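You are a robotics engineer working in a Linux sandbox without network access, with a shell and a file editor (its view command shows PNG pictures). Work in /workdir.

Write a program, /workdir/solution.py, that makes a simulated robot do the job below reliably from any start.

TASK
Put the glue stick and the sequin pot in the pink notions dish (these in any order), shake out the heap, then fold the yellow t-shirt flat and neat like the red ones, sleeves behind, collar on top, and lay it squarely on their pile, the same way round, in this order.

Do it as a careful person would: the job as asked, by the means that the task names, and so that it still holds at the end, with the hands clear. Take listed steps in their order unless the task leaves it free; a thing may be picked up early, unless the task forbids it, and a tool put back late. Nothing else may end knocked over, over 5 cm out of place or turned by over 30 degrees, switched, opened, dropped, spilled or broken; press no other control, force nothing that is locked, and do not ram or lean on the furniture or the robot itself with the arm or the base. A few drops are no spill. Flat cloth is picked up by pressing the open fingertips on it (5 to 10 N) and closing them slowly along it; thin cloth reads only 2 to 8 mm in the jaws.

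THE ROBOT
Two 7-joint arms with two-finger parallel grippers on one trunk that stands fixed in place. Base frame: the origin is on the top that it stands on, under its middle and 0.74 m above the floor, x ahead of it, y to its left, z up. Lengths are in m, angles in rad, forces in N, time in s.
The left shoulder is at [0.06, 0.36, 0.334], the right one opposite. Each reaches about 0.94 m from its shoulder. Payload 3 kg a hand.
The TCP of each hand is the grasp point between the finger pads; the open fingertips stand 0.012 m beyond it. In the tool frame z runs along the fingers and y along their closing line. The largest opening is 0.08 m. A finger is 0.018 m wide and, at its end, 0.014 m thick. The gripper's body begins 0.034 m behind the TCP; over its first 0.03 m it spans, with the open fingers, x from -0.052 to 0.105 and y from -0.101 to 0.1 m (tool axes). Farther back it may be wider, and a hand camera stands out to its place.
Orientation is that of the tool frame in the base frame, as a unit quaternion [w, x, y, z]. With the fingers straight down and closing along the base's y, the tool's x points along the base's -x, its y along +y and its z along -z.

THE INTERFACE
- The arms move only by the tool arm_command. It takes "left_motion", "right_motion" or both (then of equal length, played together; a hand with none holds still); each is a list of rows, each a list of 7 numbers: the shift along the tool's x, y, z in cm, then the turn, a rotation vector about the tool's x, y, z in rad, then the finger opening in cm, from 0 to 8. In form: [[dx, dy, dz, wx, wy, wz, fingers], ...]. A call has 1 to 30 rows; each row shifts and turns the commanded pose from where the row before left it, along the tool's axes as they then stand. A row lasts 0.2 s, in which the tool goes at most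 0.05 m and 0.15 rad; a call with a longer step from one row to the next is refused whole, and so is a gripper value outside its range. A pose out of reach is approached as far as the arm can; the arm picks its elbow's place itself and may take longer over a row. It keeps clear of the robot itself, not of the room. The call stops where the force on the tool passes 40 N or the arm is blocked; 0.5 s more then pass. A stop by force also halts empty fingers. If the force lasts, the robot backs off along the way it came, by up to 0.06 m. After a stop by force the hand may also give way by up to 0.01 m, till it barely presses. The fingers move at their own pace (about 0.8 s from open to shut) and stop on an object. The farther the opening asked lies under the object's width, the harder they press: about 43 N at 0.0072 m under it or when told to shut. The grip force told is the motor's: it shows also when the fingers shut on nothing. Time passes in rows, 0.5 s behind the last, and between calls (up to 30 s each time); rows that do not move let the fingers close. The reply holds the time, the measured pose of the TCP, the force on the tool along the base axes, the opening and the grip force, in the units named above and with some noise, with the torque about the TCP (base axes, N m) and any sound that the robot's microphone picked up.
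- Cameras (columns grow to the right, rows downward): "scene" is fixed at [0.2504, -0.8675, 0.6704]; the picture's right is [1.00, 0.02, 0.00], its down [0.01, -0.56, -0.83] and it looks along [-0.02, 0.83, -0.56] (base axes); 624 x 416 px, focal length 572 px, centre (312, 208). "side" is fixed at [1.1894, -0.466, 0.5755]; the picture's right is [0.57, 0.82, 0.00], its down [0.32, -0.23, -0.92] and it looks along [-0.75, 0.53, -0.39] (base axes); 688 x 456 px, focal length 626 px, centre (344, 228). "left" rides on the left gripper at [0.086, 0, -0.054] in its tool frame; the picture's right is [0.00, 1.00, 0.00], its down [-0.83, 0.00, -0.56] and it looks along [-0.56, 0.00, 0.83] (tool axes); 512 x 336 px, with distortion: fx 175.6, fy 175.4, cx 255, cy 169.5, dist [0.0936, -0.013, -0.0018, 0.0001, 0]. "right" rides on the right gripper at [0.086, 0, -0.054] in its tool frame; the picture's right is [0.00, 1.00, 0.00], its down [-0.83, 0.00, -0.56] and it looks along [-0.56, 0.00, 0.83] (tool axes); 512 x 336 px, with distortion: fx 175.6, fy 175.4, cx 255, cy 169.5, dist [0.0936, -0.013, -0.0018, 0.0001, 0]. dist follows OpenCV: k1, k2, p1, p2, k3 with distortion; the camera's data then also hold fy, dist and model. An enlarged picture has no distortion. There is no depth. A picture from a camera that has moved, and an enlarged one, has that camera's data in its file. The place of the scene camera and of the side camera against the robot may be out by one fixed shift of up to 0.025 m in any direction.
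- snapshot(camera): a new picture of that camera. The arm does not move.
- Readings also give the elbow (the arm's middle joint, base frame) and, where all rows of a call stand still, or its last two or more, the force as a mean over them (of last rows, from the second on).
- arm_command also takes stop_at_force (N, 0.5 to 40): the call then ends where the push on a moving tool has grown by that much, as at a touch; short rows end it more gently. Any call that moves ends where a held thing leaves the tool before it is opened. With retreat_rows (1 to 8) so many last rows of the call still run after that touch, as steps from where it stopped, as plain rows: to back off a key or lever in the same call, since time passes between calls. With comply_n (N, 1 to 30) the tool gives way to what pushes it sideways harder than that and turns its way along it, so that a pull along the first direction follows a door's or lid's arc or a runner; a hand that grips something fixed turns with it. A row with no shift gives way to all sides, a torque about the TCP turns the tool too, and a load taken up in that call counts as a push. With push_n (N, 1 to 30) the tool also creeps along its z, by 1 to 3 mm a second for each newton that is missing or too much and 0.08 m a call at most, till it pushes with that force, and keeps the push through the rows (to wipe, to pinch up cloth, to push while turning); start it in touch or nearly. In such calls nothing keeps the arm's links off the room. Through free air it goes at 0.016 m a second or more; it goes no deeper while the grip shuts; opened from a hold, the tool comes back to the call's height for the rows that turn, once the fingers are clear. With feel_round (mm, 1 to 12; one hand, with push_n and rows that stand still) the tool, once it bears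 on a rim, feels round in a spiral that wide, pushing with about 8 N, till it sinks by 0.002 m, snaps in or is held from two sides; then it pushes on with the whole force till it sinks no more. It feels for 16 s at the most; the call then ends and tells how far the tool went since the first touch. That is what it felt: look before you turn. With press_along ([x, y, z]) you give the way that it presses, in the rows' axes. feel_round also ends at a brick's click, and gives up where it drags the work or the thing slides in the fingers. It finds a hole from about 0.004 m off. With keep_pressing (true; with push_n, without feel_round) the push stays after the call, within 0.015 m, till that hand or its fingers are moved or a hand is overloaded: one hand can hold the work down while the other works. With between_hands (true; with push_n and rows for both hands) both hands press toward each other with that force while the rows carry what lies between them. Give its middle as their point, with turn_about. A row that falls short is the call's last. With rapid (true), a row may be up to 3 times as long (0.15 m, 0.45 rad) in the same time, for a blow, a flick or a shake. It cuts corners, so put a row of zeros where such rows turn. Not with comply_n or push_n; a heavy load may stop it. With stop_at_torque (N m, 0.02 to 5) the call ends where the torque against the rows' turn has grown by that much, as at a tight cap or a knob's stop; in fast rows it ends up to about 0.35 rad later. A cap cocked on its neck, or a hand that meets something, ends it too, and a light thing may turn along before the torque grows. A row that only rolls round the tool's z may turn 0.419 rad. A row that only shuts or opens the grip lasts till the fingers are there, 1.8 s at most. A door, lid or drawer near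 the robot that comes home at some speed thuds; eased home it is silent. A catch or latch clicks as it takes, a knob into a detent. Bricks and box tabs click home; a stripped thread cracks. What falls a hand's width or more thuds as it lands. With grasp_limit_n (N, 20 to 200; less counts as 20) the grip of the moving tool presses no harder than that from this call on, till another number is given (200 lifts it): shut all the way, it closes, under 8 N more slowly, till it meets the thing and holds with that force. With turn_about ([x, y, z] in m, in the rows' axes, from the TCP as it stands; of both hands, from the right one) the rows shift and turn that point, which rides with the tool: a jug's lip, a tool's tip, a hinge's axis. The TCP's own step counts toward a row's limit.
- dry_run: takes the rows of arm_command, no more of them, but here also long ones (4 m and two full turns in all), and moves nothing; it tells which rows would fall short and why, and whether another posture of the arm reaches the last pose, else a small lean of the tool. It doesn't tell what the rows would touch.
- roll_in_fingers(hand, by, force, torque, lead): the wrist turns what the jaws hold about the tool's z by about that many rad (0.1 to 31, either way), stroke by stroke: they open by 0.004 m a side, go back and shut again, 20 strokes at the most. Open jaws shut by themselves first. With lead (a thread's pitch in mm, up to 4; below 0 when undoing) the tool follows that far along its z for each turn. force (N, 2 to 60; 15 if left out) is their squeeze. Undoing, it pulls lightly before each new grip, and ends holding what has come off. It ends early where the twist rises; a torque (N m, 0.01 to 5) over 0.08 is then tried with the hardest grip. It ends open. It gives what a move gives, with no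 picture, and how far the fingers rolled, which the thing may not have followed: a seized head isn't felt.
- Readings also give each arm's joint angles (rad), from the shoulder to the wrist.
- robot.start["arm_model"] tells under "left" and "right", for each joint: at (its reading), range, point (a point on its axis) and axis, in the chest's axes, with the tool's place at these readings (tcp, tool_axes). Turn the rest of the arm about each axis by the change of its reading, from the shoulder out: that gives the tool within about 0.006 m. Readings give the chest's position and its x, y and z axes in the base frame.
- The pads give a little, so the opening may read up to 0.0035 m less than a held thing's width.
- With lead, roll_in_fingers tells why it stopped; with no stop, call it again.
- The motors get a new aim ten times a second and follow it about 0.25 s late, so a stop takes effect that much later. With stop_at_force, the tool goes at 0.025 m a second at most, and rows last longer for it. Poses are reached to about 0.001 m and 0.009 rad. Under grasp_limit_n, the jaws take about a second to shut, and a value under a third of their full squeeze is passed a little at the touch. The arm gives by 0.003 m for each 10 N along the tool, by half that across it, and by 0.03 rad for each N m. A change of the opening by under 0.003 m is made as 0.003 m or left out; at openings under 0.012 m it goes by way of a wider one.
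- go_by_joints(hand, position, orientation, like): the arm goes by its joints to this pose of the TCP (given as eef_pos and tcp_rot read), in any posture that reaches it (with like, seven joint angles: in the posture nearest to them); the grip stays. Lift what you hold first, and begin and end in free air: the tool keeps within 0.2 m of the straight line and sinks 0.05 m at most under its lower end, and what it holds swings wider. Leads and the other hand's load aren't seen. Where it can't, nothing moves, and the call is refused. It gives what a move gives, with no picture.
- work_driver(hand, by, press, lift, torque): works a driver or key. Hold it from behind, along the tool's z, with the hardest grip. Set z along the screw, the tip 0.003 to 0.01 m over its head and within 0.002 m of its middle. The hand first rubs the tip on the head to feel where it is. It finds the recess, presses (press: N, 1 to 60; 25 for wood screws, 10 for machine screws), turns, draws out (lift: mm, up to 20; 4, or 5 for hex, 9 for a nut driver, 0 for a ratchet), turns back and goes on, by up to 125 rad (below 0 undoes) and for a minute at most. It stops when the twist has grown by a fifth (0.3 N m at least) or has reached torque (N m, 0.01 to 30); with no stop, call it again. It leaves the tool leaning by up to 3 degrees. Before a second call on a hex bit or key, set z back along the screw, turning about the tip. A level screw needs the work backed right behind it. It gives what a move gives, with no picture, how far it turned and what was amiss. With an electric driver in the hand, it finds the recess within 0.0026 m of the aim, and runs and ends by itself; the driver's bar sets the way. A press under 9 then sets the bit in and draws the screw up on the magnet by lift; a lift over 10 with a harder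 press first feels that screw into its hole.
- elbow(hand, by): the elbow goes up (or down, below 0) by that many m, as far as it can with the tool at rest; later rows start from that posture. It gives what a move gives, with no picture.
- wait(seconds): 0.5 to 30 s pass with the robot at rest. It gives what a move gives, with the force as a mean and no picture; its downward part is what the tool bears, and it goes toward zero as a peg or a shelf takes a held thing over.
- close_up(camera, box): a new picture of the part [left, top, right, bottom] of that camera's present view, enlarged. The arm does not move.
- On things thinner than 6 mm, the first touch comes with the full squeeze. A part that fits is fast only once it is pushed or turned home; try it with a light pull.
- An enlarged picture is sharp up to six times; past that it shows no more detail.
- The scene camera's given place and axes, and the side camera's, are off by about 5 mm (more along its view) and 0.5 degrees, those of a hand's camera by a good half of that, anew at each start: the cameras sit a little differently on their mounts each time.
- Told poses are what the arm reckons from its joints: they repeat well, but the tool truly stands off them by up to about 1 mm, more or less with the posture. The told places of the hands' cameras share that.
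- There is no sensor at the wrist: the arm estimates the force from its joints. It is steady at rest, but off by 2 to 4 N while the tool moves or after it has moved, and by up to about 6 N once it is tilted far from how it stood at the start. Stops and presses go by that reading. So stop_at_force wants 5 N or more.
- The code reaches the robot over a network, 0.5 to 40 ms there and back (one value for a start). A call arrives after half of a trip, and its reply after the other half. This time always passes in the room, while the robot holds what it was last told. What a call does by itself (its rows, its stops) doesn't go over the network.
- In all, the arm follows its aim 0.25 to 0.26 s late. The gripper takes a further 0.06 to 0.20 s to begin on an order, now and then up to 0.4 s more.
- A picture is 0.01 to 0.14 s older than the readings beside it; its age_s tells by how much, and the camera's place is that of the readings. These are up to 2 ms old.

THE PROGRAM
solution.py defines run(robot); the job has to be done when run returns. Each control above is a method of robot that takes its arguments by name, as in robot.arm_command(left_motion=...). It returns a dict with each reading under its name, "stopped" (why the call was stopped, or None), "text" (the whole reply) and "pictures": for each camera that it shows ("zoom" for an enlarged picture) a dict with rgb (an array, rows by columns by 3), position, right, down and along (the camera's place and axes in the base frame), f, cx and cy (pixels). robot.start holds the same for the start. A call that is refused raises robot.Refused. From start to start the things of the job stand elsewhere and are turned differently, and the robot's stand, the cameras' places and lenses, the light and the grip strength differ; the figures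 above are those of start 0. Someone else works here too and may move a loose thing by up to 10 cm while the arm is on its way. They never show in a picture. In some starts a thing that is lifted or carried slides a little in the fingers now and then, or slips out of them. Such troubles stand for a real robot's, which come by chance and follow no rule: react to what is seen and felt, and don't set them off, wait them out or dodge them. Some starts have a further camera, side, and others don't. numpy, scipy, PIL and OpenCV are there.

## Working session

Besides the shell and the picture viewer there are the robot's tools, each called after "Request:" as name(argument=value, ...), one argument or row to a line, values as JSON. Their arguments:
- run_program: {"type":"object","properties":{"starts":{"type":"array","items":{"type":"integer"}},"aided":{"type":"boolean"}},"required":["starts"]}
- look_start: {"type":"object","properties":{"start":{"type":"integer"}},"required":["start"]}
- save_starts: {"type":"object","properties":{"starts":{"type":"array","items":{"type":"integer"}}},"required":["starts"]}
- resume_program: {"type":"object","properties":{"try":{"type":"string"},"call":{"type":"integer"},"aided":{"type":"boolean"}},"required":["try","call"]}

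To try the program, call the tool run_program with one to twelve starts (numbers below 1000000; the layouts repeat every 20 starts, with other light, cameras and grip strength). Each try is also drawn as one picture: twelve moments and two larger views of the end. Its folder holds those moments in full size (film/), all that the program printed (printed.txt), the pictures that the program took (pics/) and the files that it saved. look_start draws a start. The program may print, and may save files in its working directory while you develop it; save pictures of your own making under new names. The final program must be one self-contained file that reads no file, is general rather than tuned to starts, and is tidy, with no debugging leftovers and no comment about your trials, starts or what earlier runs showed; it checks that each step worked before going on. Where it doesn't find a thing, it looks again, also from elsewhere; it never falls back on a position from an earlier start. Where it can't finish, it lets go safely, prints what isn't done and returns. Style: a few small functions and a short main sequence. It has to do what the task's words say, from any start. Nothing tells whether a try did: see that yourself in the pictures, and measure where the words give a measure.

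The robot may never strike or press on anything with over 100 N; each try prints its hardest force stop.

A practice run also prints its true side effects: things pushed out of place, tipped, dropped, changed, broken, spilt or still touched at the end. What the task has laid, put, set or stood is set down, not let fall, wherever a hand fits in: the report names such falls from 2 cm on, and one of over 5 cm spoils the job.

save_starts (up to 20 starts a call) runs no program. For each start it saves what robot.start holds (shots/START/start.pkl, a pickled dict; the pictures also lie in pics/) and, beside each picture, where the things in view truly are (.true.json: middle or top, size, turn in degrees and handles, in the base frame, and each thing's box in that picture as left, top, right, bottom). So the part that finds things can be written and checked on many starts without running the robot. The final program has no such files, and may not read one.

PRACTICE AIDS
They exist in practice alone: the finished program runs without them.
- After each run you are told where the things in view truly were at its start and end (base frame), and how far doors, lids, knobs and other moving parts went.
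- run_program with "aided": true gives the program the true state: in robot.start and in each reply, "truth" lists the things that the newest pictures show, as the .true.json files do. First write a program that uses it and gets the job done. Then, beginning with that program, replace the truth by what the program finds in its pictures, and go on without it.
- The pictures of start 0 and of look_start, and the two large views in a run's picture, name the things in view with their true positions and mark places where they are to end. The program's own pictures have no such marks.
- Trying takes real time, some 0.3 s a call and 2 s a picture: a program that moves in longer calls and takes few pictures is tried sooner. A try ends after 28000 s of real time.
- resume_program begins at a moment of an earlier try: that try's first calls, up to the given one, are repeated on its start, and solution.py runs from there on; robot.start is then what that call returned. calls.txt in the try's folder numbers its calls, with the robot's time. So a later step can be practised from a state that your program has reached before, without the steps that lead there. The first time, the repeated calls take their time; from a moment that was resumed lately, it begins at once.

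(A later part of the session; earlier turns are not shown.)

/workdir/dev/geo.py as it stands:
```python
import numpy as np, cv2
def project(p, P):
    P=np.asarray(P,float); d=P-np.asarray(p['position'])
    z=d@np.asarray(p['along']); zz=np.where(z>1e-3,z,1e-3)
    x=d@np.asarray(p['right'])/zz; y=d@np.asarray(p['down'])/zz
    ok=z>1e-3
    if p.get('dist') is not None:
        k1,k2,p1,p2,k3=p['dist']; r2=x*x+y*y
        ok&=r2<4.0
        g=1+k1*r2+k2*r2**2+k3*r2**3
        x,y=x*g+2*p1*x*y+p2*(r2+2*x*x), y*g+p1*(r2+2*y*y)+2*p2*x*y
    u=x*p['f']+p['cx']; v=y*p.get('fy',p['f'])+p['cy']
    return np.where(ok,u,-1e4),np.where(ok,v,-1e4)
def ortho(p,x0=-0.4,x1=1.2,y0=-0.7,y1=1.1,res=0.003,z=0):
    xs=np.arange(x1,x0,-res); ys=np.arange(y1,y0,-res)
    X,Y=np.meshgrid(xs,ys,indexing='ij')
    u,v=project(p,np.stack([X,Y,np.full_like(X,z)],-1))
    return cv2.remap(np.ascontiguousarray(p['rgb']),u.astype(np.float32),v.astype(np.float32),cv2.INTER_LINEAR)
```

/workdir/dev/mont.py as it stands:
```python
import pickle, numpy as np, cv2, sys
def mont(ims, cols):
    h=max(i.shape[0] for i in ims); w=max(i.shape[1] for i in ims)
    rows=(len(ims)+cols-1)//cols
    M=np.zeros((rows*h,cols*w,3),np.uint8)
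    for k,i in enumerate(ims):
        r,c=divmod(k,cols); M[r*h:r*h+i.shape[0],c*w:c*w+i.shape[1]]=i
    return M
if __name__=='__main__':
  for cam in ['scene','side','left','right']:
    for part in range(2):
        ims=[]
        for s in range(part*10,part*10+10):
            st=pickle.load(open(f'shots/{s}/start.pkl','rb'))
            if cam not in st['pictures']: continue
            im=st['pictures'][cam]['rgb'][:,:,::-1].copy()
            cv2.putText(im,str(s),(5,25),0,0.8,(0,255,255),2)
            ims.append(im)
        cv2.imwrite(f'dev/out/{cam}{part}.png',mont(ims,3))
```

View /workdir/dev/out/s.png

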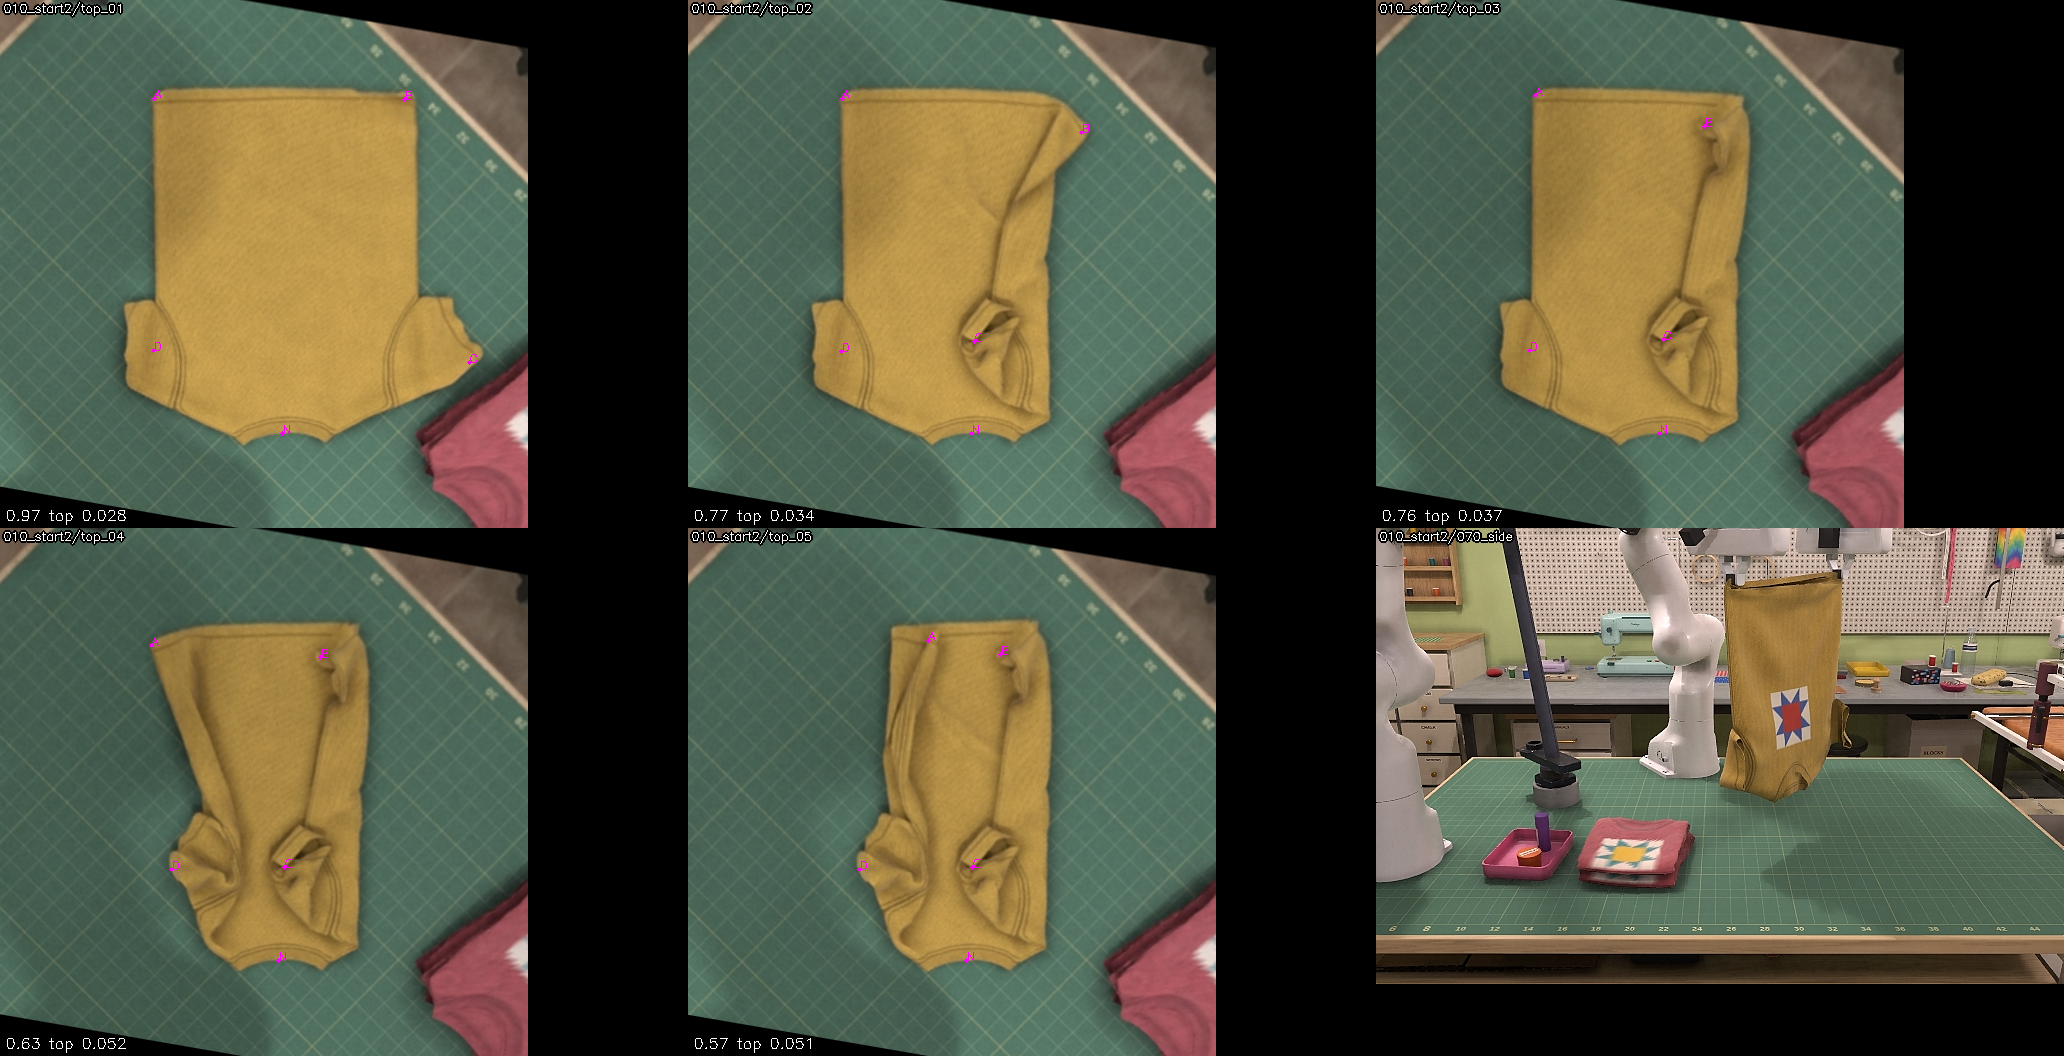

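```bash
cd /workdir; ls; ls dev runs; cat dev/core.py; cat dev/dbg.py
```

```text
dev
pics
runs
shots
solution.py
start0
dev:
__pycache__
core.py
dbg.py
geo.py
lib.py
mont.py
out
show.py

runs:
002_start1
003_start2
004_start1
004_start2
004_start6
005_start0
005_start1
005_start10
005_start17
005_start2
005_start3
005_start4
005_start6
006_start0
006_start2
006_start4
006_start6
006_start7
007_start2
008_start2
009_start2
010_start2
import numpy as np
import cv2
from scipy.spatial.transform import Rotation as Rot

LEFT, RIGHT = HANDS = ("left", "right")
SHOULDER = {LEFT: np.array([0.06, 0.36]), RIGHT: np.array([0.06, -0.36])}
SHOULDER_Z = 0.334
DOWN = Rot.from_quat([0, 1, 0, 0])
TOUCH_Z = 0.0135


def vec(*a):
    return np.hstack(a).astype(float)


def unit(v):
    return np.asarray(v, float) / max(np.linalg.norm(v), 1e-9)


def dist(a, b):
    return float(np.linalg.norm(np.subtract(a, b)))


def normal(d):
    return vec(-d[1], d[0])


def angle(d):
    return float(np.arctan2(d[1], d[0]))


def heading(a):
    return vec(np.cos(a), np.sin(a))


def near_angle(a, to, period=2 * np.pi):
    return to + (a - to + period / 2) % period - period / 2


LEANS = np.array(sorted(np.arange(-0.8, 1.3, 0.005), key=abs))


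def lean_needed(hand, p):
    """The least outward lean of the fingers that keeps the wrist well within the arm's range, or None."""
    r = dist(p[:2], SHOULDER[hand])
    out = r - 0.2104 * np.sin(LEANS) - 0.088 * np.cos(LEANS)
    up = p[2] + 0.2104 * np.cos(LEANS) - 0.088 * np.sin(LEANS) - SHOULDER_Z
    span = np.hypot(out, up)
    fits = (span > 0.245) & (span < 0.703) & (out > 0.1)
    return float(LEANS[np.argmax(fits)]) if fits.any() else None


def tilt_at(hand, p):
    lean = lean_needed(hand, p)
    if lean is None:
        lean = 1.17 + (p[2] - SHOULDER_Z) if dist(p[:2], SHOULDER[hand]) > 0.4 else -0.8
    return unit(p[:2] - SHOULDER[hand]) * lean


def tool_rotation(yaw, tilt):
    return Rot.from_rotvec([tilt[1], -tilt[0], 0]) * Rot.from_euler("z", yaw) * DOWN


def azimuth(hand, p):
    return angle(p[:2] - SHOULDER[hand])


class Arms:
    def __init__(self, robot):
        self.robot, self.now = robot, robot.start
        self.opening = {h: 8.0 for h in HANDS}

    def place(self, hand):
        return np.array(self.now[hand + "_eef_pos"])

    def rotation(self, hand):
        return Rot.from_quat(np.roll(self.now[hand + "_tcp_rot"], -1))

    def gap(self, hand):
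        return self.now[hand + "_finger_gap"]

    def force(self, hand):
        return np.array(self.now[hand + "_wrist_force"])

    def yaw_and_tilt(self, hand):
        z = self.rotation(hand).apply([0, 0, 1])
        tilt = unit(z[:2]) * np.arccos(np.clip(-z[2], -1, 1))
        yaw = (tool_rotation(0, tilt).inv() * self.rotation(hand)).as_rotvec()[2] * -1
        middle = azimuth(hand, self.place(hand)) + (-0.8 if hand == LEFT else 0.8)
        return near_angle(yaw, middle), tilt

    def yaw(self, hand):
        return self.yaw_and_tilt(hand)[0]

    def send(self, rows, **options):
        for k in range(0, len(next(iter(rows.values()))), 30):
            self.now = self.robot.arm_command(**{h + "_motion": r[k:k + 30] for h, r in rows.items()}, **options)
            if self.now["stopped"]:
                return False
        return True

    def move(self, ways, step=0.048, hold=0, **options):
        """ways: for each hand a list of (place, yaw, opening, tilt); what is left out or None stays or is chosen."""
        state, rows = {}, {h: [] for h in ways}
        for h in ways:
            yaw, tilt = self.yaw_and_tilt(h)
            state[h] = vec(self.place(h), yaw, tilt - tilt_at(h, self.place(h)))
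        for k in range(max(map(len, ways.values()))):
            goal = {}
            for h, way in ways.items():
                goal[h] = state[h]
                if k < len(way):
                    p, yaw, opening, tilt = (*way[k], None, None, None)[:4]
                    p = state[h][:3] if p is None else p
                    goal[h] = vec(p, state[h][3] if yaw is None else yaw,
                                  (0, 0) if tilt is None else tilt - tilt_at(h, p))
                    self.opening[h] = self.opening[h] if opening is None else float(opening)
            for h, shifts in leg_rows(state, goal, step, 0.43 if options.get("rapid") else 0.145).items():
                rows[h] += [s + [self.opening[h]] for s in shifts]
            state = goal
        for h in ways:
            rows[h] += [[0] * 6 + [self.opening[h]]] * hold
        return self.send(rows, **options)

    def grip(self, openings, **options):
        self.opening.update(openings)
        return self.send({h: [[0] * 6 + [float(o)]] for h, o in openings.items()}, **options)


def leg_rows(start, goal, step, turn):
    """Rows of one straight leg for each hand, none longer than step or turning farther than turn."""
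    share = np.linspace(0, 1, 25)
    poses, cost = {}, np.full(24, 1e-6)

    def sample(h, at):
        s = start[h] + np.outer(at, goal[h] - start[h])
        return s[:, :3], Rot.concatenate([tool_rotation(x[3], tilt_at(h, x[:3]) + x[4:]) for x in s])

    for h in start:
        p, r = sample(h, share)
        cost = np.maximum.reduce([cost, np.linalg.norm(np.diff(p, axis=0), axis=1) / step,
                                  (r[:-1].inv() * r[1:]).magnitude() / turn])
    total = np.r_[0, np.cumsum(cost)]
    for n in range(int(np.ceil(total[-1] - 1e-3)) or 1, 400):
        rows = {}
        for h in start:
            p, r = sample(h, np.interp(np.linspace(0, total[-1], n + 1), total, share))
            rows[h] = np.c_[100 * r[:-1].inv().apply(np.diff(p, axis=0)), (r[:-1].inv() * r[1:]).as_rotvec()]
        if all(np.linalg.norm(r[:, 3:], axis=1).max() < turn * 1.03 and
               np.linalg.norm(r[:, :3], axis=1).max() < step * 103 for r in rows.values()):
            break
    return {h: r.tolist() for h, r in rows.items()}
import time,sys,pickle
import numpy as np, cv2
from core import *
from lib import Top, yellow
from geo import project
class Spy:
    "logs the calls"
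    def __init__(s,r):
        s.r=r; s.start=r.start; s.Refused=r.Refused; s.truth=r.start.get('truth'); s.n=0
        sys.stdout=open('log.txt','w',buffering=1)
        if 'time' not in s.start: s.start=dict(r.wait(seconds=0.5))
    def __getattr__(s,name):
        def f(**kw):
            t=time.time(); r=getattr(s.r,name)(**kw); s.n+=1
            if r.get('truth') and 'pictures' in r and r['pictures']: s.truth=r['truth']
            if name in('arm_command','go_by_joints'):
                hs=[h for h in HANDS if h+'_motion' in kw or kw.get('hand')==h]
                print(' #%d n%d r%.0f t%.1f'%(s.n,len(kw.get(hs[0]+'_motion',[])),time.time()-t,r['time']),*['%s %s g%.1f F%s q%s'%(h[0],np.round(r[h+'_eef_pos'],3).tolist(),r[h+'_finger_gap']*1000,r[h+'_wrist_force'],np.round(r[h+'_joint angles'],1).tolist()) for h in hs])
                for l in r['text'].split('\n'):
                    if not l.startswith(('time','left_','right_','chest','left joints','right joints','stops so')): print('   !',l[:200])
            return r
        return f
    def shirt(s):
        y=[t for t in (s.truth or []) if t['name'].startswith('yellow')]
        return y[0] if y else None
    def keys(s):
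        y=s.shirt(); A,B,C,D=np.array(y['own_corners'])[:,:2]; N=np.array(y['neck'][:2])
        ax=unit((A+B)/2-N); return A,B,C,D,N,ax,normal(ax)
cnt=[0]
def look(a,c,half=0.33,h=LEFT):
    az=azimuth(h,c); d=heading(az); p=vec(c-0.035*d,0.47)
    a.move({h:[(vec(a.place(h)[:2],max(a.place(h)[2],0.15)),),(p,az,8,-0.3*d)]})
    r=a.robot; w=r.snapshot(camera=h)['pictures'][h]
    u,v=project(w,np.array([[*(c+heading(t)*half),0] for t in np.arange(0,6.3,0.3)]))
    z=r.close_up(camera=h,box=[int(max(0,u.min())),int(max(0,v.min())),int(min(511,u.max())),int(min(335,v.max()))])['pictures']['zoom']
    t=Top(z,c,half,res=0.00125); t.mask=yellow(t.rgb); cnt[0]+=1
    im=t.rgb[:,:,::-1].copy(); y=r.shirt()
    if y:
        for k,q in enumerate(y['own_corners']+[y['neck']]):
            cv2.putText(im,'ABCDN'[k],tuple(int(x) for x in t.px(q[:2])),0,0.4,(255,0,255),1)
            cv2.circle(im,tuple(int(x) for x in t.px(q[:2])),2,(255,0,255),-1)
        cv2.putText(im,'%s top %s'%(y['lies_open'],y['top_z']),(5,im.shape[0]-8),0,0.5,(255,255,255),1)
        print('look',cnt[0],y['own_corners'],y['neck'],y['lies_open'],y['top_z'])
    cv2.imwrite('top_%02d.png'%cnt[0],im)
    return t
def level(h,xy,yaw,z=TOUCH_Z):
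    lean=lean_needed(h,vec(xy,z)); az=azimuth(h,xy)
    if lean is None: print('UNREACH',h,xy); lean=0.8
    if abs(lean)<0.02: return yaw,vec(0,0)
    off=near_angle(yaw-az,0,np.pi); keep=np.clip(off,-0.7,0.7)
    return yaw-off+keep,heading(az+keep)*lean/np.cos(keep)
def pinch(a,spots,opening=3.0,force=7,z=TOUCH_Z):
    w={}
    for h,(xy,yaw) in spots.items():
        yaw,t=level(h,xy,yaw); zz=z+0.008*np.sin(np.linalg.norm(t))-0.012*(1-np.cos(np.linalg.norm(t)))
        w[h]=[(vec(xy,0.1),yaw,opening,t),(vec(xy,0.03),None,None,t),(vec(xy,zz),None,None,t)]
    a.move(w)
    rows={}
    for h in spots:
        dz=float(np.clip((force-a.force(h)[2])*0.03,-0.4,0.2))
        rows[h]=[[0,0,dz,0,0,0,opening],[0]*6+[0]]; a.opening[h]=0
    a.send(rows)
def letgo(a,hs,g=2.5):
    a.grip({h:g for h in hs})
    a.move({h:[(a.place(h)+vec(0,0,0.09),)] for h in hs})
def yaw_for(h,xy,d,pref=0.0): return near_angle(angle(d)-np.pi/2,azimuth(h,xy)+pref,np.pi)
def arc(p,q,hgt,n=6,zend=0.025):
    return [(vec(p+(q-p)*(1-np.cos(t))/2,0.014+(zend-0.014)*t/np.pi+hgt*np.sin(t)),) for t in np.linspace(0,np.pi,n+1)[1:]]
def pair(x,z,sp,ym): return {LEFT:(vec(x,ym+sp/2,z),-np.pi/2),RIGHT:(vec(x,ym-sp/2,z),np.pi/2)}
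def ways(*ws): return {h:[w[h] for w in ws] for h in ws[0]}
def park(a): a.move({RIGHT:[(vec(0.35,-0.25,0.3),),(vec(0.42,-0.4,0.35),0.3)]})
```

```bash
cd /workdir; cat solution.py; cat dev/lib.py; cat dev/geo.py; cat dev/show.py
```

```text
import sys; sys.path.insert(0,'/workdir/dev')
from dbg import *
def run(robot):
    r=Spy(robot); a=Arms(r); r.snapshot(camera='left'); W=vec(0.58,0.27); L=LEFT
    A,B,C,D,N,ax,la=r.keys()
    gL=A-ax*0.008-la*0.015; gR=B-ax*0.008+la*0.015; sp=dist(gL,gR)
    pinch(a,{LEFT:(gL,-np.pi/2),RIGHT:(gR,np.pi/2)})
    assert min(a.gap(LEFT),a.gap(RIGHT))>0.001
    a.move(ways(pair(0.55,0.35,sp,0.25),pair(0.45,0.5,sp+0.005,0.25)))
    r.snapshot(camera='side')
    a.move(ways(pair(0.36,0.46,sp+0.005,0.25),pair(0.36,0.42,sp+0.005,0.25),pair(0.72,0.05,sp+0.005,0.25),pair(0.77,0.02,sp+0.005,0.25)),step=0.035)
    letgo(a,HANDS); park(a); look(a,W)
    A,B,C,D,N,ax,la=r.keys()
    for s,S,H in ((-1,C,B),(1,D,A)):
        g=S+ax*0.02-la*s*0.025; lat=(g-N)@la*s; q=g-la*s*(2*(lat-0.088)-0.015)
        pinch(a,{L:(g,yaw_for(L,g,la))})
        a.move({L:arc(g,q,0.08)},step=0.035); letgo(a,[L]); look(a,W)
        g=H-ax*0.025-la*s*0.008; lat=(g-N)@la*s; q=g-la*s*(2*(lat-0.088)-0.015)
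        pinch(a,{L:(g,yaw_for(L,g,la))})
        a.move({L:arc(g,q,0.04)},step=0.035); letgo(a,[L]); look(a,W)
import time, os, sys, pickle
import numpy as np, cv2
from scipy.spatial.transform import Rotation as Rot
from geo import project
HANDS=('left','right')
SHOULDER={'left':np.array([.06,.36,.334]),'right':np.array([.06,-.36,.334])}
def rot(q): return Rot.from_quat([q[1],q[2],q[3],q[0]])
DOWN=Rot.from_quat([0,1,0,0])
def unit(v): v=np.asarray(v,float); return v/np.linalg.norm(v)
def V(*a): return np.array(a,float)
def down(yaw): return Rot.from_euler('z',yaw)*DOWN
def frame(z,y):
    z=unit(z); y=unit(np.asarray(y,float)-np.dot(y,z)*z)
    return Rot.from_matrix(np.column_stack([np.cross(y,z),y,z]))
def lean(R,direction,a):
    "tilt so that fingers point toward horizontal direction"
    d=unit([direction[0],direction[1],0]); return Rot.from_rotvec(np.cross([0,0,-1],d)*a)*R
CAM_P=V(.086,0,-.054); CAM_R=Rot.from_matrix(np.column_stack([[0,1,0],[-.827,0,-.5622],[-.5622,0,.827]]))
def cam_pose(eye,target,downhint):
    z=unit(np.subtract(target,eye)); Rc=frame(z,downhint); R=Rc*CAM_R.inv()
    return np.asarray(eye)-R.apply(CAM_P),R
class Kin:
    def __init__(s,m,chest):
        s.at=np.array(m['at']); s.lo,s.hi=np.array(m['range']).T
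        s.pt=np.array(m['point'])+chest; s.ax=np.array([unit(a) for a in m['axis']])
        s.tcp=np.array(m['tcp'])+chest; s.R=np.array(m['tool_axes']).T
        s.K=[np.array([[0,-a[2],a[1]],[a[2],0,-a[0]],[-a[1],a[0],0]]) for a in s.ax]; s.K2=[k@k for k in s.K]
    def fk(s,q):
        R=np.eye(3); t=np.zeros(3); P=[];A=[]
        for i,d in enumerate(q-s.at):
            p=R@s.pt[i]+t; P.append(p); A.append(R@s.ax[i])
            R=R@(np.eye(3)+np.sin(d)*s.K[i]+(1-np.cos(d))*s.K2[i]); t=p-R@s.pt[i]
        return R@s.tcp+t,R@s.R,np.array(P),np.array(A)
    def ik(s,p,R,q,it=60):
        q=np.array(q,float); Rm=R.as_matrix()
        for _ in range(it):
            t,M,P,A=s.fk(q)
            e=np.r_[p-t,0.3*cv2.Rodrigues(Rm@M.T)[0].ravel()]
            if np.linalg.norm(e)<1e-3: break
            J=np.vstack([np.cross(A,t-P).T,0.3*A.T])
            e1=e*min(1,0.1/np.linalg.norm(e))
            dq=J.T@np.linalg.solve(J@J.T+1e-3*np.eye(6),e1)
            free=~(((q<=s.lo+.05)&(dq<0))|((q>=s.hi-.05)&(dq>0)))
            if not free.all():
                J=J*free; dq=J.T@np.linalg.solve(J@J.T+1e-3*np.eye(6),e1)
            q=np.clip(q+dq,s.lo+.05,s.hi-.05)
        return q,np.linalg.norm(e)
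class Bot:
    def __init__(s,robot,start=None):
        s.r=robot; s.last=robot.start
        st=robot.start if 'arm_model' in robot.start else pickle.load(open('/workdir/shots/0/start.pkl','rb'))
        s.kin={h:Kin(st['arm_model'][h],np.array(st['chest position'])) for h in HANDS}
        if 'time' not in s.last: s.last=robot.wait(seconds=0.5)
        s.g={h:(8 if s.last[h+'_finger_gap']>0.06 else 0) for h in HANDS}; s.n=0; s.t0=time.time()
    def pose(s,h): return np.array(s.last[h+'_eef_pos']),rot(s.last[h+'_tcp_rot'])
    def q(s,h): return np.array(s.last[h+'_joint angles'])
    def send(s,rows,**kw):
        n=len(next(iter(rows.values())))
        for k in range(0,n,30):
            t=time.time()
            s.last=s.r.arm_command(**{h+'_motion':r[k:k+30] for h,r in rows.items()},**kw)
            print('  call',min(30,n-k),'real %.1f'%(time.time()-t),'t',s.last['time'],s.last['stopped'],*[(h[0],s.last[h+'_eef_pos'],s.last[h+'_finger_gap'],s.last[h+'_wrist_force']) for h in rows],flush=True)
            extra=[l for l in s.last['text'].split('\n') if not l.startswith(('time','left_','right_','chest','left joints','right joints'))]
            extra=[l for l in extra if not l.startswith('stop')]
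            if extra: print('   !',extra)
            if s.last['stopped']: break
        return s.last
    def move(s,step=0.048,turn=0.145,hold=0,**kw):
        """left=[(p,R,g),...], right=[...]; None keeps"""
        ways={h:kw.pop(h) for h in HANDS if h in kw}
        ways={h:(w if isinstance(w,list) else [w]) for h,w in ways.items()}
        cur={h:s.pose(h) for h in ways}; rows={h:[] for h in ways}
        for k in range(max(map(len,ways.values()))):
            seg={}
            for h,w in ways.items():
                p,R,g=(tuple(w[k])+(None,None))[:3] if k<len(w) else (None,None,None)
                p=cur[h][0] if p is None else np.asarray(p,float); R=cur[h][1] if R is None else R
                if g is not None: s.g[h]=g
                seg[h]=(p-cur[h][0],(cur[h][1].inv()*R).as_rotvec(),p,R)
            n=int(max(max(1,np.ceil(np.linalg.norm(d)/step),np.ceil(np.linalg.norm(w)/turn)) for d,w,_,_ in seg.values()))
            for h,(d,w,p,R) in seg.items():
                for i in range(n):
                    Ri=cur[h][1]*Rot.from_rotvec(w*i/n)
                    rows[h].append([float(x) for x in [*(100*Ri.inv().apply(d/n)),*(w/n),s.g[h]]])
                cur[h]=(p,R)
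        for h in rows: rows[h]+=[[0]*6+[s.g[h]]]*hold
        return s.send(rows,**kw)
    def grip(s,hold=4,**kw):
        hs={h:kw.pop(h) for h in HANDS if h in kw}
        s.g.update(hs)
        return s.send({h:[[0]*6+[g]]*hold for h,g in hs.items()},**kw)
    def joints(s,h,p,R,like=None):
        x,y,z,w=R.as_quat(); t=time.time()
        s.last=s.r.go_by_joints(hand=h,position=[float(a) for a in p],orientation=[w,x,y,z],**({'like':[float(a) for a in like]} if like is not None else {}))
        print('  joints real %.1f'%(time.time()-t),s.last['time'],s.last['stopped'],s.last[h+'_eef_pos'],s.last[h+'_joint angles'])
    def snap(s,cam,box=None):
        t=time.time()
        r=s.r.snapshot(camera=cam) if box is None else s.r.close_up(camera=cam,box=box)
        s.truth=r.get('truth',getattr(s,'truth',None))
        p=r['pictures'][cam if box is None else 'zoom']
        print('  snap',cam,box,p['rgb'].shape,p['f'],'real %.1f'%(time.time()-t),s.shirt())
        return p
    def shirt(s):
        y=[t for t in (s.truth or []) if t['name'].startswith('yellow')]
        return y[0] if y else None
    def shake(s,hands,d,n=2,hold=2):
        ways={}
        for h in hands:
            p,R=s.pose(h); ways[h]=[(p+d,),(p+d,),(p,),(p,)]*n
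        return s.move(step=0.15,rapid=True,hold=hold,**ways)

def quiet():
    sys.stdout=open('log.txt','w',buffering=1)
class Top:
    "orthographic view, rows along -x, columns along -y"
    def __init__(s,p,c,half,res=0.002,z=0.003):
        s.res=res; s.x1=c[0]+half; s.y1=c[1]+half; n=int(2*half/res)
        X,Y=np.meshgrid(s.x1-res*np.arange(n),s.y1-res*np.arange(n),indexing='ij')
        u,v=project(p,np.stack([X,Y,np.full_like(X,z)],-1))
        s.rgb=cv2.remap(np.ascontiguousarray(p['rgb']),u.astype(np.float32),v.astype(np.float32),cv2.INTER_LINEAR)
    def xy(s,px): px=np.asarray(px,float); return np.stack([s.x1-px[...,1]*s.res,s.y1-px[...,0]*s.res],-1)
    def px(s,xy): xy=np.asarray(xy,float); return np.stack([(s.y1-xy[...,1])/s.res,(s.x1-xy[...,0])/s.res],-1)
def yellow(rgb):
    h=cv2.cvtColor(cv2.GaussianBlur(rgb,(3,3),0),cv2.COLOR_RGB2HSV)
    m=((h[...,0]>=14)&(h[...,0]<=30)&(h[...,1]>135)&(h[...,2]>25)).astype(np.uint8)
    m=cv2.morphologyEx(m,cv2.MORPH_OPEN,np.ones((3,3)))
    n,l,st,_=cv2.connectedComponentsWithStats(m)
    return (l==1+np.argmax(st[1:,4])).astype(np.uint8)
def look(b,c,half=0.42,h='left',name=None):
    p,R=cam_pose(V(c[0]-0.06,c[1],0.62),V(c[0]+0.10,c[1],0),V(1,0,0))
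    b.move(**{h:(p,R,None)})
    w=b.snap(h)
    u,v=project(w,np.array([[c[0]+a*half*.85,c[1]+d*half,0] for a in(-1,1) for d in (-1,1)]))
    z=b.snap(h,[int(max(0,u.min())),int(max(0,v.min())),int(min(511,u.max())),int(min(335,v.max()))])
    t=Top(z,c,half); t.mask=yellow(t.rgb); b.n+=1
    im=t.rgb[:,:,::-1].copy(); y=b.shirt()
    if y:
        for k,q in enumerate(y['own_corners']+[y['neck']]):
            cv2.putText(im,'ABCDN'[k],tuple(int(a) for a in t.px(q[:2])),0,0.4,(255,0,255),1)
            cv2.circle(im,tuple(int(a) for a in t.px(q[:2])),2,(255,0,255),-1)
        cv2.putText(im,str(y['lies_open']),(5,im.shape[0]-8),0,0.5,(255,255,255),1)
    cv2.imwrite('top_%02d.png'%b.n,im)
    return t
def pinch(b,spots,opening=4.0,force=7):
    "spots: hand -> (xy, R)"
    b.move(**{h:[(V(*xy,0.09),R,opening),(V(*xy,0.022),R,opening)] for h,(xy,R) in spots.items()})
    gs=[opening]*4+list(np.linspace(opening,0,6)[1:])+[0]*2
    b.send({h:[[0]*6+[float(g)] for g in gs] for h in spots},push_n=force)
    for h in spots: b.g[h]=0
def best_yaw(b,h,xy,ang,z=0.02):
    "closing line along angle ang"
    out=[]
    for k in (-2,-1,0,1):
        yaw=(ang-np.pi/2)%np.pi+k*np.pi
        az=np.arctan2(xy[1]-SHOULDER[h][1],xy[0]-SHOULDER[h][0])
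        out.append((abs(yaw-az-0.3),yaw))
    return down(min(out)[1])

def reach_lean(h,p,margin=0.695):
    r=np.hypot(*(np.asarray(p[:2])-SHOULDER[h][:2]))
    for a in np.arange(0,1.3,0.05):
        wr=r-0.2104*np.sin(a)-0.088*np.cos(a); wz=p[2]+0.2104*np.cos(a)-0.088*np.sin(a)-0.334
        if np.hypot(wr,wz)<margin: return a
    return None
def at(h,p,yaw,g=None):
    p=np.asarray(p,float); a=reach_lean(h,p)
    if a is None: a=0.7; print('UNREACH',h,p)
    return (p,lean(down(yaw),p[:2]-SHOULDER[h][:2],a),g)
def yaw_of(b,h):
    x=b.pose(h)[1].apply([0,1,0]); return np.arctan2(-x[0],x[1])
def notions(b,robot):
    b.move(left=(V(0.45,0.2,0.55),lean(down(0),(-1,0),0.25)),right=(V(0.35,-0.55,0.45),down(-0.3)))
    b.snap('left'); T={t['name']:t for t in b.truth}
    b.move(left=(V(0.40,-0.02,0.45),lean(down(-0.7),(-1,1),0.4))); b.snap('left'); T.update({t['name']:t for t in b.truth})
    d=np.array(T['pink notions dish']['top']); a=np.radians(T['pink notions dish']['yaw']); e=V(-np.sin(a),np.cos(a),0); f=V(np.cos(a),np.sin(a),0)
    for name,zg,sgn in (('sequin pot',0.018,-1),('glue stick',0.055,1)):
        c=np.array(T[name]['centre'])
        b.move(left=at('left',V(c[0],c[1],0.2),0,7)); b.snap('left'); T.update({t['name']:t for t in b.truth}); c=np.array(T[name]['centre'])
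        P=at('left',V(c[0],c[1],zg),0,7); R=P[1]
        b.move(left=[(V(c[0]-.03,c[1],0.12),R),P]); b.grip(left=0,grasp_limit_n=25)
        t=d+f*0.012+e*sgn*0.033
        Rd=Rot.from_euler('z',a-np.pi)*R
        b.move(left=[(V(c[0]-.1,c[1],0.2),R),(V(t[0],t[1],0.14),Rd)])
        b.move(left=(V(t[0],t[1],zg+0.006),Rd)); b.grip(left=5.5,grasp_limit_n=200)
        b.move(left=(V(t[0],t[1],0.2),Rd))
    return T,a
def both(x,z,sp,ym,g=None): return dict(left=at('left',V(x,ym+sp/2,z),-np.pi/2,g),right=at('right',V(x,ym-sp/2,z),np.pi/2,g))
def path(*ws): return {h:[w[h] for w in ws] for h in ws[0]}
def look(b,c,half=0.33,h='left',name=None):
    p,R=cam_pose(V(c[0]-0.12,c[1],0.55),V(c[0]+0.04,c[1],0),V(1,0,0))
    b.move(**{h:(p,R,8)})
    w=b.snap(h)
    u,v=project(w,np.array([[c[0]+a*half*.85,c[1]+d*half*.85,0] for a in(-1,1) for d in (-1,1)]))
    z=b.snap(h,[int(max(0,u.min())),int(max(0,v.min())),int(min(511,u.max())),int(min(335,v.max()))])
    t=Top(z,c,half,res=0.00125); t.mask=yellow(t.rgb); b.n+=1
    im=t.rgb[:,:,::-1].copy(); y=b.shirt()
    if y:
        for k,q in enumerate(y['own_corners']+[y['neck']]):
            cv2.putText(im,'ABCDN'[k],tuple(int(a) for a in t.px(q[:2])),0,0.4,(255,0,255),1)
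            cv2.circle(im,tuple(int(a) for a in t.px(q[:2])),2,(255,0,255),-1)
        cv2.putText(im,'%s top %s'%(y['lies_open'],y['top_z']),(5,im.shape[0]-8),0,0.5,(255,255,255),1)
    cv2.imwrite('top_%02d.png'%b.n,im)
    return t
def pinch(b,spots,opening=4.0,force=7,z=0.0135):
    "spots: hand -> (xy, R)"
    b.move(**{h:[(V(*xy,0.07),R,opening),(V(*xy,0.025),R,opening),(V(*xy,z),R,opening)] for h,(xy,R) in spots.items()})
    rows={}
    for h in spots:
        dz=float(np.clip((force-b.last[h+'_wrist_force'][2])*0.03,-0.4,0.2))
        rows[h]=[[0,0,dz*(k==0),0,0,0,float(g)] for k,g in enumerate(list(np.linspace(opening,0,5)[1:])+[0])]; b.g[h]=0
    b.send(rows)
def keys(b):
    y=b.shirt(); A,B,C,D=np.array(y['own_corners'])[:,:2]; N=np.array(y['neck'][:2])
    ax=unit((A+B)/2-N); return A,B,C,D,N,ax,V(-ax[1],ax[0])
def yaw_for(h,xy,d,pref=0.0):
    "yaw with closing line along d"
    az=np.arctan2(xy[1]-SHOULDER[h][1],xy[0]-SHOULDER[h][0]); mid=az+pref
    y=np.arctan2(d[1],d[0])-np.pi/2
    return mid+(y-mid+np.pi/2)%np.pi-np.pi/2
def arc(h,p,q,yaw,hgt,n=6,zend=0.025):
    out=[]
    for t in np.linspace(0,np.pi,n+1)[1:]:
        xy=p+(q-p)*(1-np.cos(t))/2
        out.append(at(h,V(*xy,0.014+(zend-0.014)*t/np.pi+hgt*np.sin(t)),yaw))
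    return out
def letgo(b,hs,g=3):
    b.grip(hold=2,**{h:g for h in hs})
    b.move(**{h:(b.pose(h)[0]+V(0,0,0.09),) for h in hs})
import numpy as np, cv2
def project(p, P):
    P=np.asarray(P,float); d=P-np.asarray(p['position'])
    z=d@np.asarray(p['along']); zz=np.where(z>1e-3,z,1e-3)
    x=d@np.asarray(p['right'])/zz; y=d@np.asarray(p['down'])/zz
    ok=z>1e-3
    if p.get('dist') is not None:
        k1,k2,p1,p2,k3=p['dist']; r2=x*x+y*y
        ok&=r2<4.0
        g=1+k1*r2+k2*r2**2+k3*r2**3
        x,y=x*g+2*p1*x*y+p2*(r2+2*x*x), y*g+p1*(r2+2*y*y)+2*p2*x*y
    u=x*p['f']+p['cx']; v=y*p.get('fy',p['f'])+p['cy']
    return np.where(ok,u,-1e4),np.where(ok,v,-1e4)
def ortho(p,x0=-0.4,x1=1.2,y0=-0.7,y1=1.1,res=0.003,z=0):
    xs=np.arange(x1,x0,-res); ys=np.arange(y1,y0,-res)
    X,Y=np.meshgrid(xs,ys,indexing='ij')
    u,v=project(p,np.stack([X,Y,np.full_like(X,z)],-1))
    return cv2.remap(np.ascontiguousarray(p['rgb']),u.astype(np.float32),v.astype(np.float32),cv2.INTER_LINEAR)
import sys,glob,cv2,os
sys.path.insert(0,'/workdir/dev')
from mont import mont
# usage: show.py cols scale files...
cols=int(sys.argv[1]); sc=float(sys.argv[2]); ims=[]
for f in sys.argv[3:]:
    im=cv2.imread(f); im=cv2.resize(im,None,fx=sc,fy=sc,interpolation=cv2.INTER_AREA)
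    t=f.replace('/workdir/','').replace('runs/','').replace('pics/','').replace('.png','')
    cv2.putText(im,t,(3,12),0,0.4,(0,0,0),3); cv2.putText(im,t,(3,12),0,0.4,(255,255,255),1); ims.append(im)
cv2.imwrite('/workdir/dev/out/s.png',mont(ims,cols))
```

```bash
cd /workdir; cat runs/010_start2/calls.txt | cut -c1-150 | tail -50; ls runs/010_start2 runs/010_start2/pics; python3 dev/show.py 3 0.8 runs/010_start2/top_0*.png
```

```text
45 88.3 s arm_command
46 90.6 s arm_command
47 92.9 s arm_command
48 94.2 s arm_command
49 94.2 s snapshot
50 94.2 s close_up
51 94.2 s snapshot
52 98.2 s arm_command
53 99.7 s arm_command
54 103.5 s arm_command
55 103.6 s snapshot
56 108.7 s arm_command
57 109.8 s arm_command
58 110.9 s arm_command
59 116.8 s arm_command
60 120.2 s arm_command
61 120.2 s snapshot
62 120.3 s close_up
63 123.4 s arm_command
64 129.1 s arm_command
65 132.1 s arm_command
66 133.2 s arm_command
67 134.1 s arm_command
68 136.3 s arm_command
69 136.3 s snapshot
70 136.3 s close_up
71 139.5 s arm_command
72 140.8 s arm_command
73 142.5 s arm_command
74 143.6 s arm_command
75 144.5 s arm_command
76 147.1 s arm_command
77 147.1 s snapshot
78 147.1 s close_up
79 150.0 s arm_command
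80 155.8 s arm_command
81 157.9 s arm_command
82 159.0 s arm_command
83 159.9 s arm_command
84 162.2 s arm_command
85 162.2 s snapshot
86 162.2 s close_up
87 165.3 s arm_command
88 167.9 s arm_command
89 170.3 s arm_command
90 171.4 s arm_command
91 172.5 s arm_command
92 175.0 s arm_command
93 175.0 s snapshot
94 175.0 s close_up
runs/010_start2:
calls.txt
film
film.png
log.txt
pics
printed.txt
solution.py
top_01.png
top_02.png
top_03.png
top_04.png
top_05.png

runs/010_start2/pics:
064_zoom.json
064_zoom.png
065_left.json
065_left.png
070_side.json
070_side.png
078_left.json
078_left.png
079_zoom.json
079_zoom.png
088_left.json
088_left.png
089_zoom.json
089_zoom.png
098_left.json
098_left.png
099_zoom.json
099_zoom.png
107_left.json
107_left.png
108_zoom.json
108_zoom.png
117_left.json
117_left.png
118_zoom.json
118_zoom.png
```

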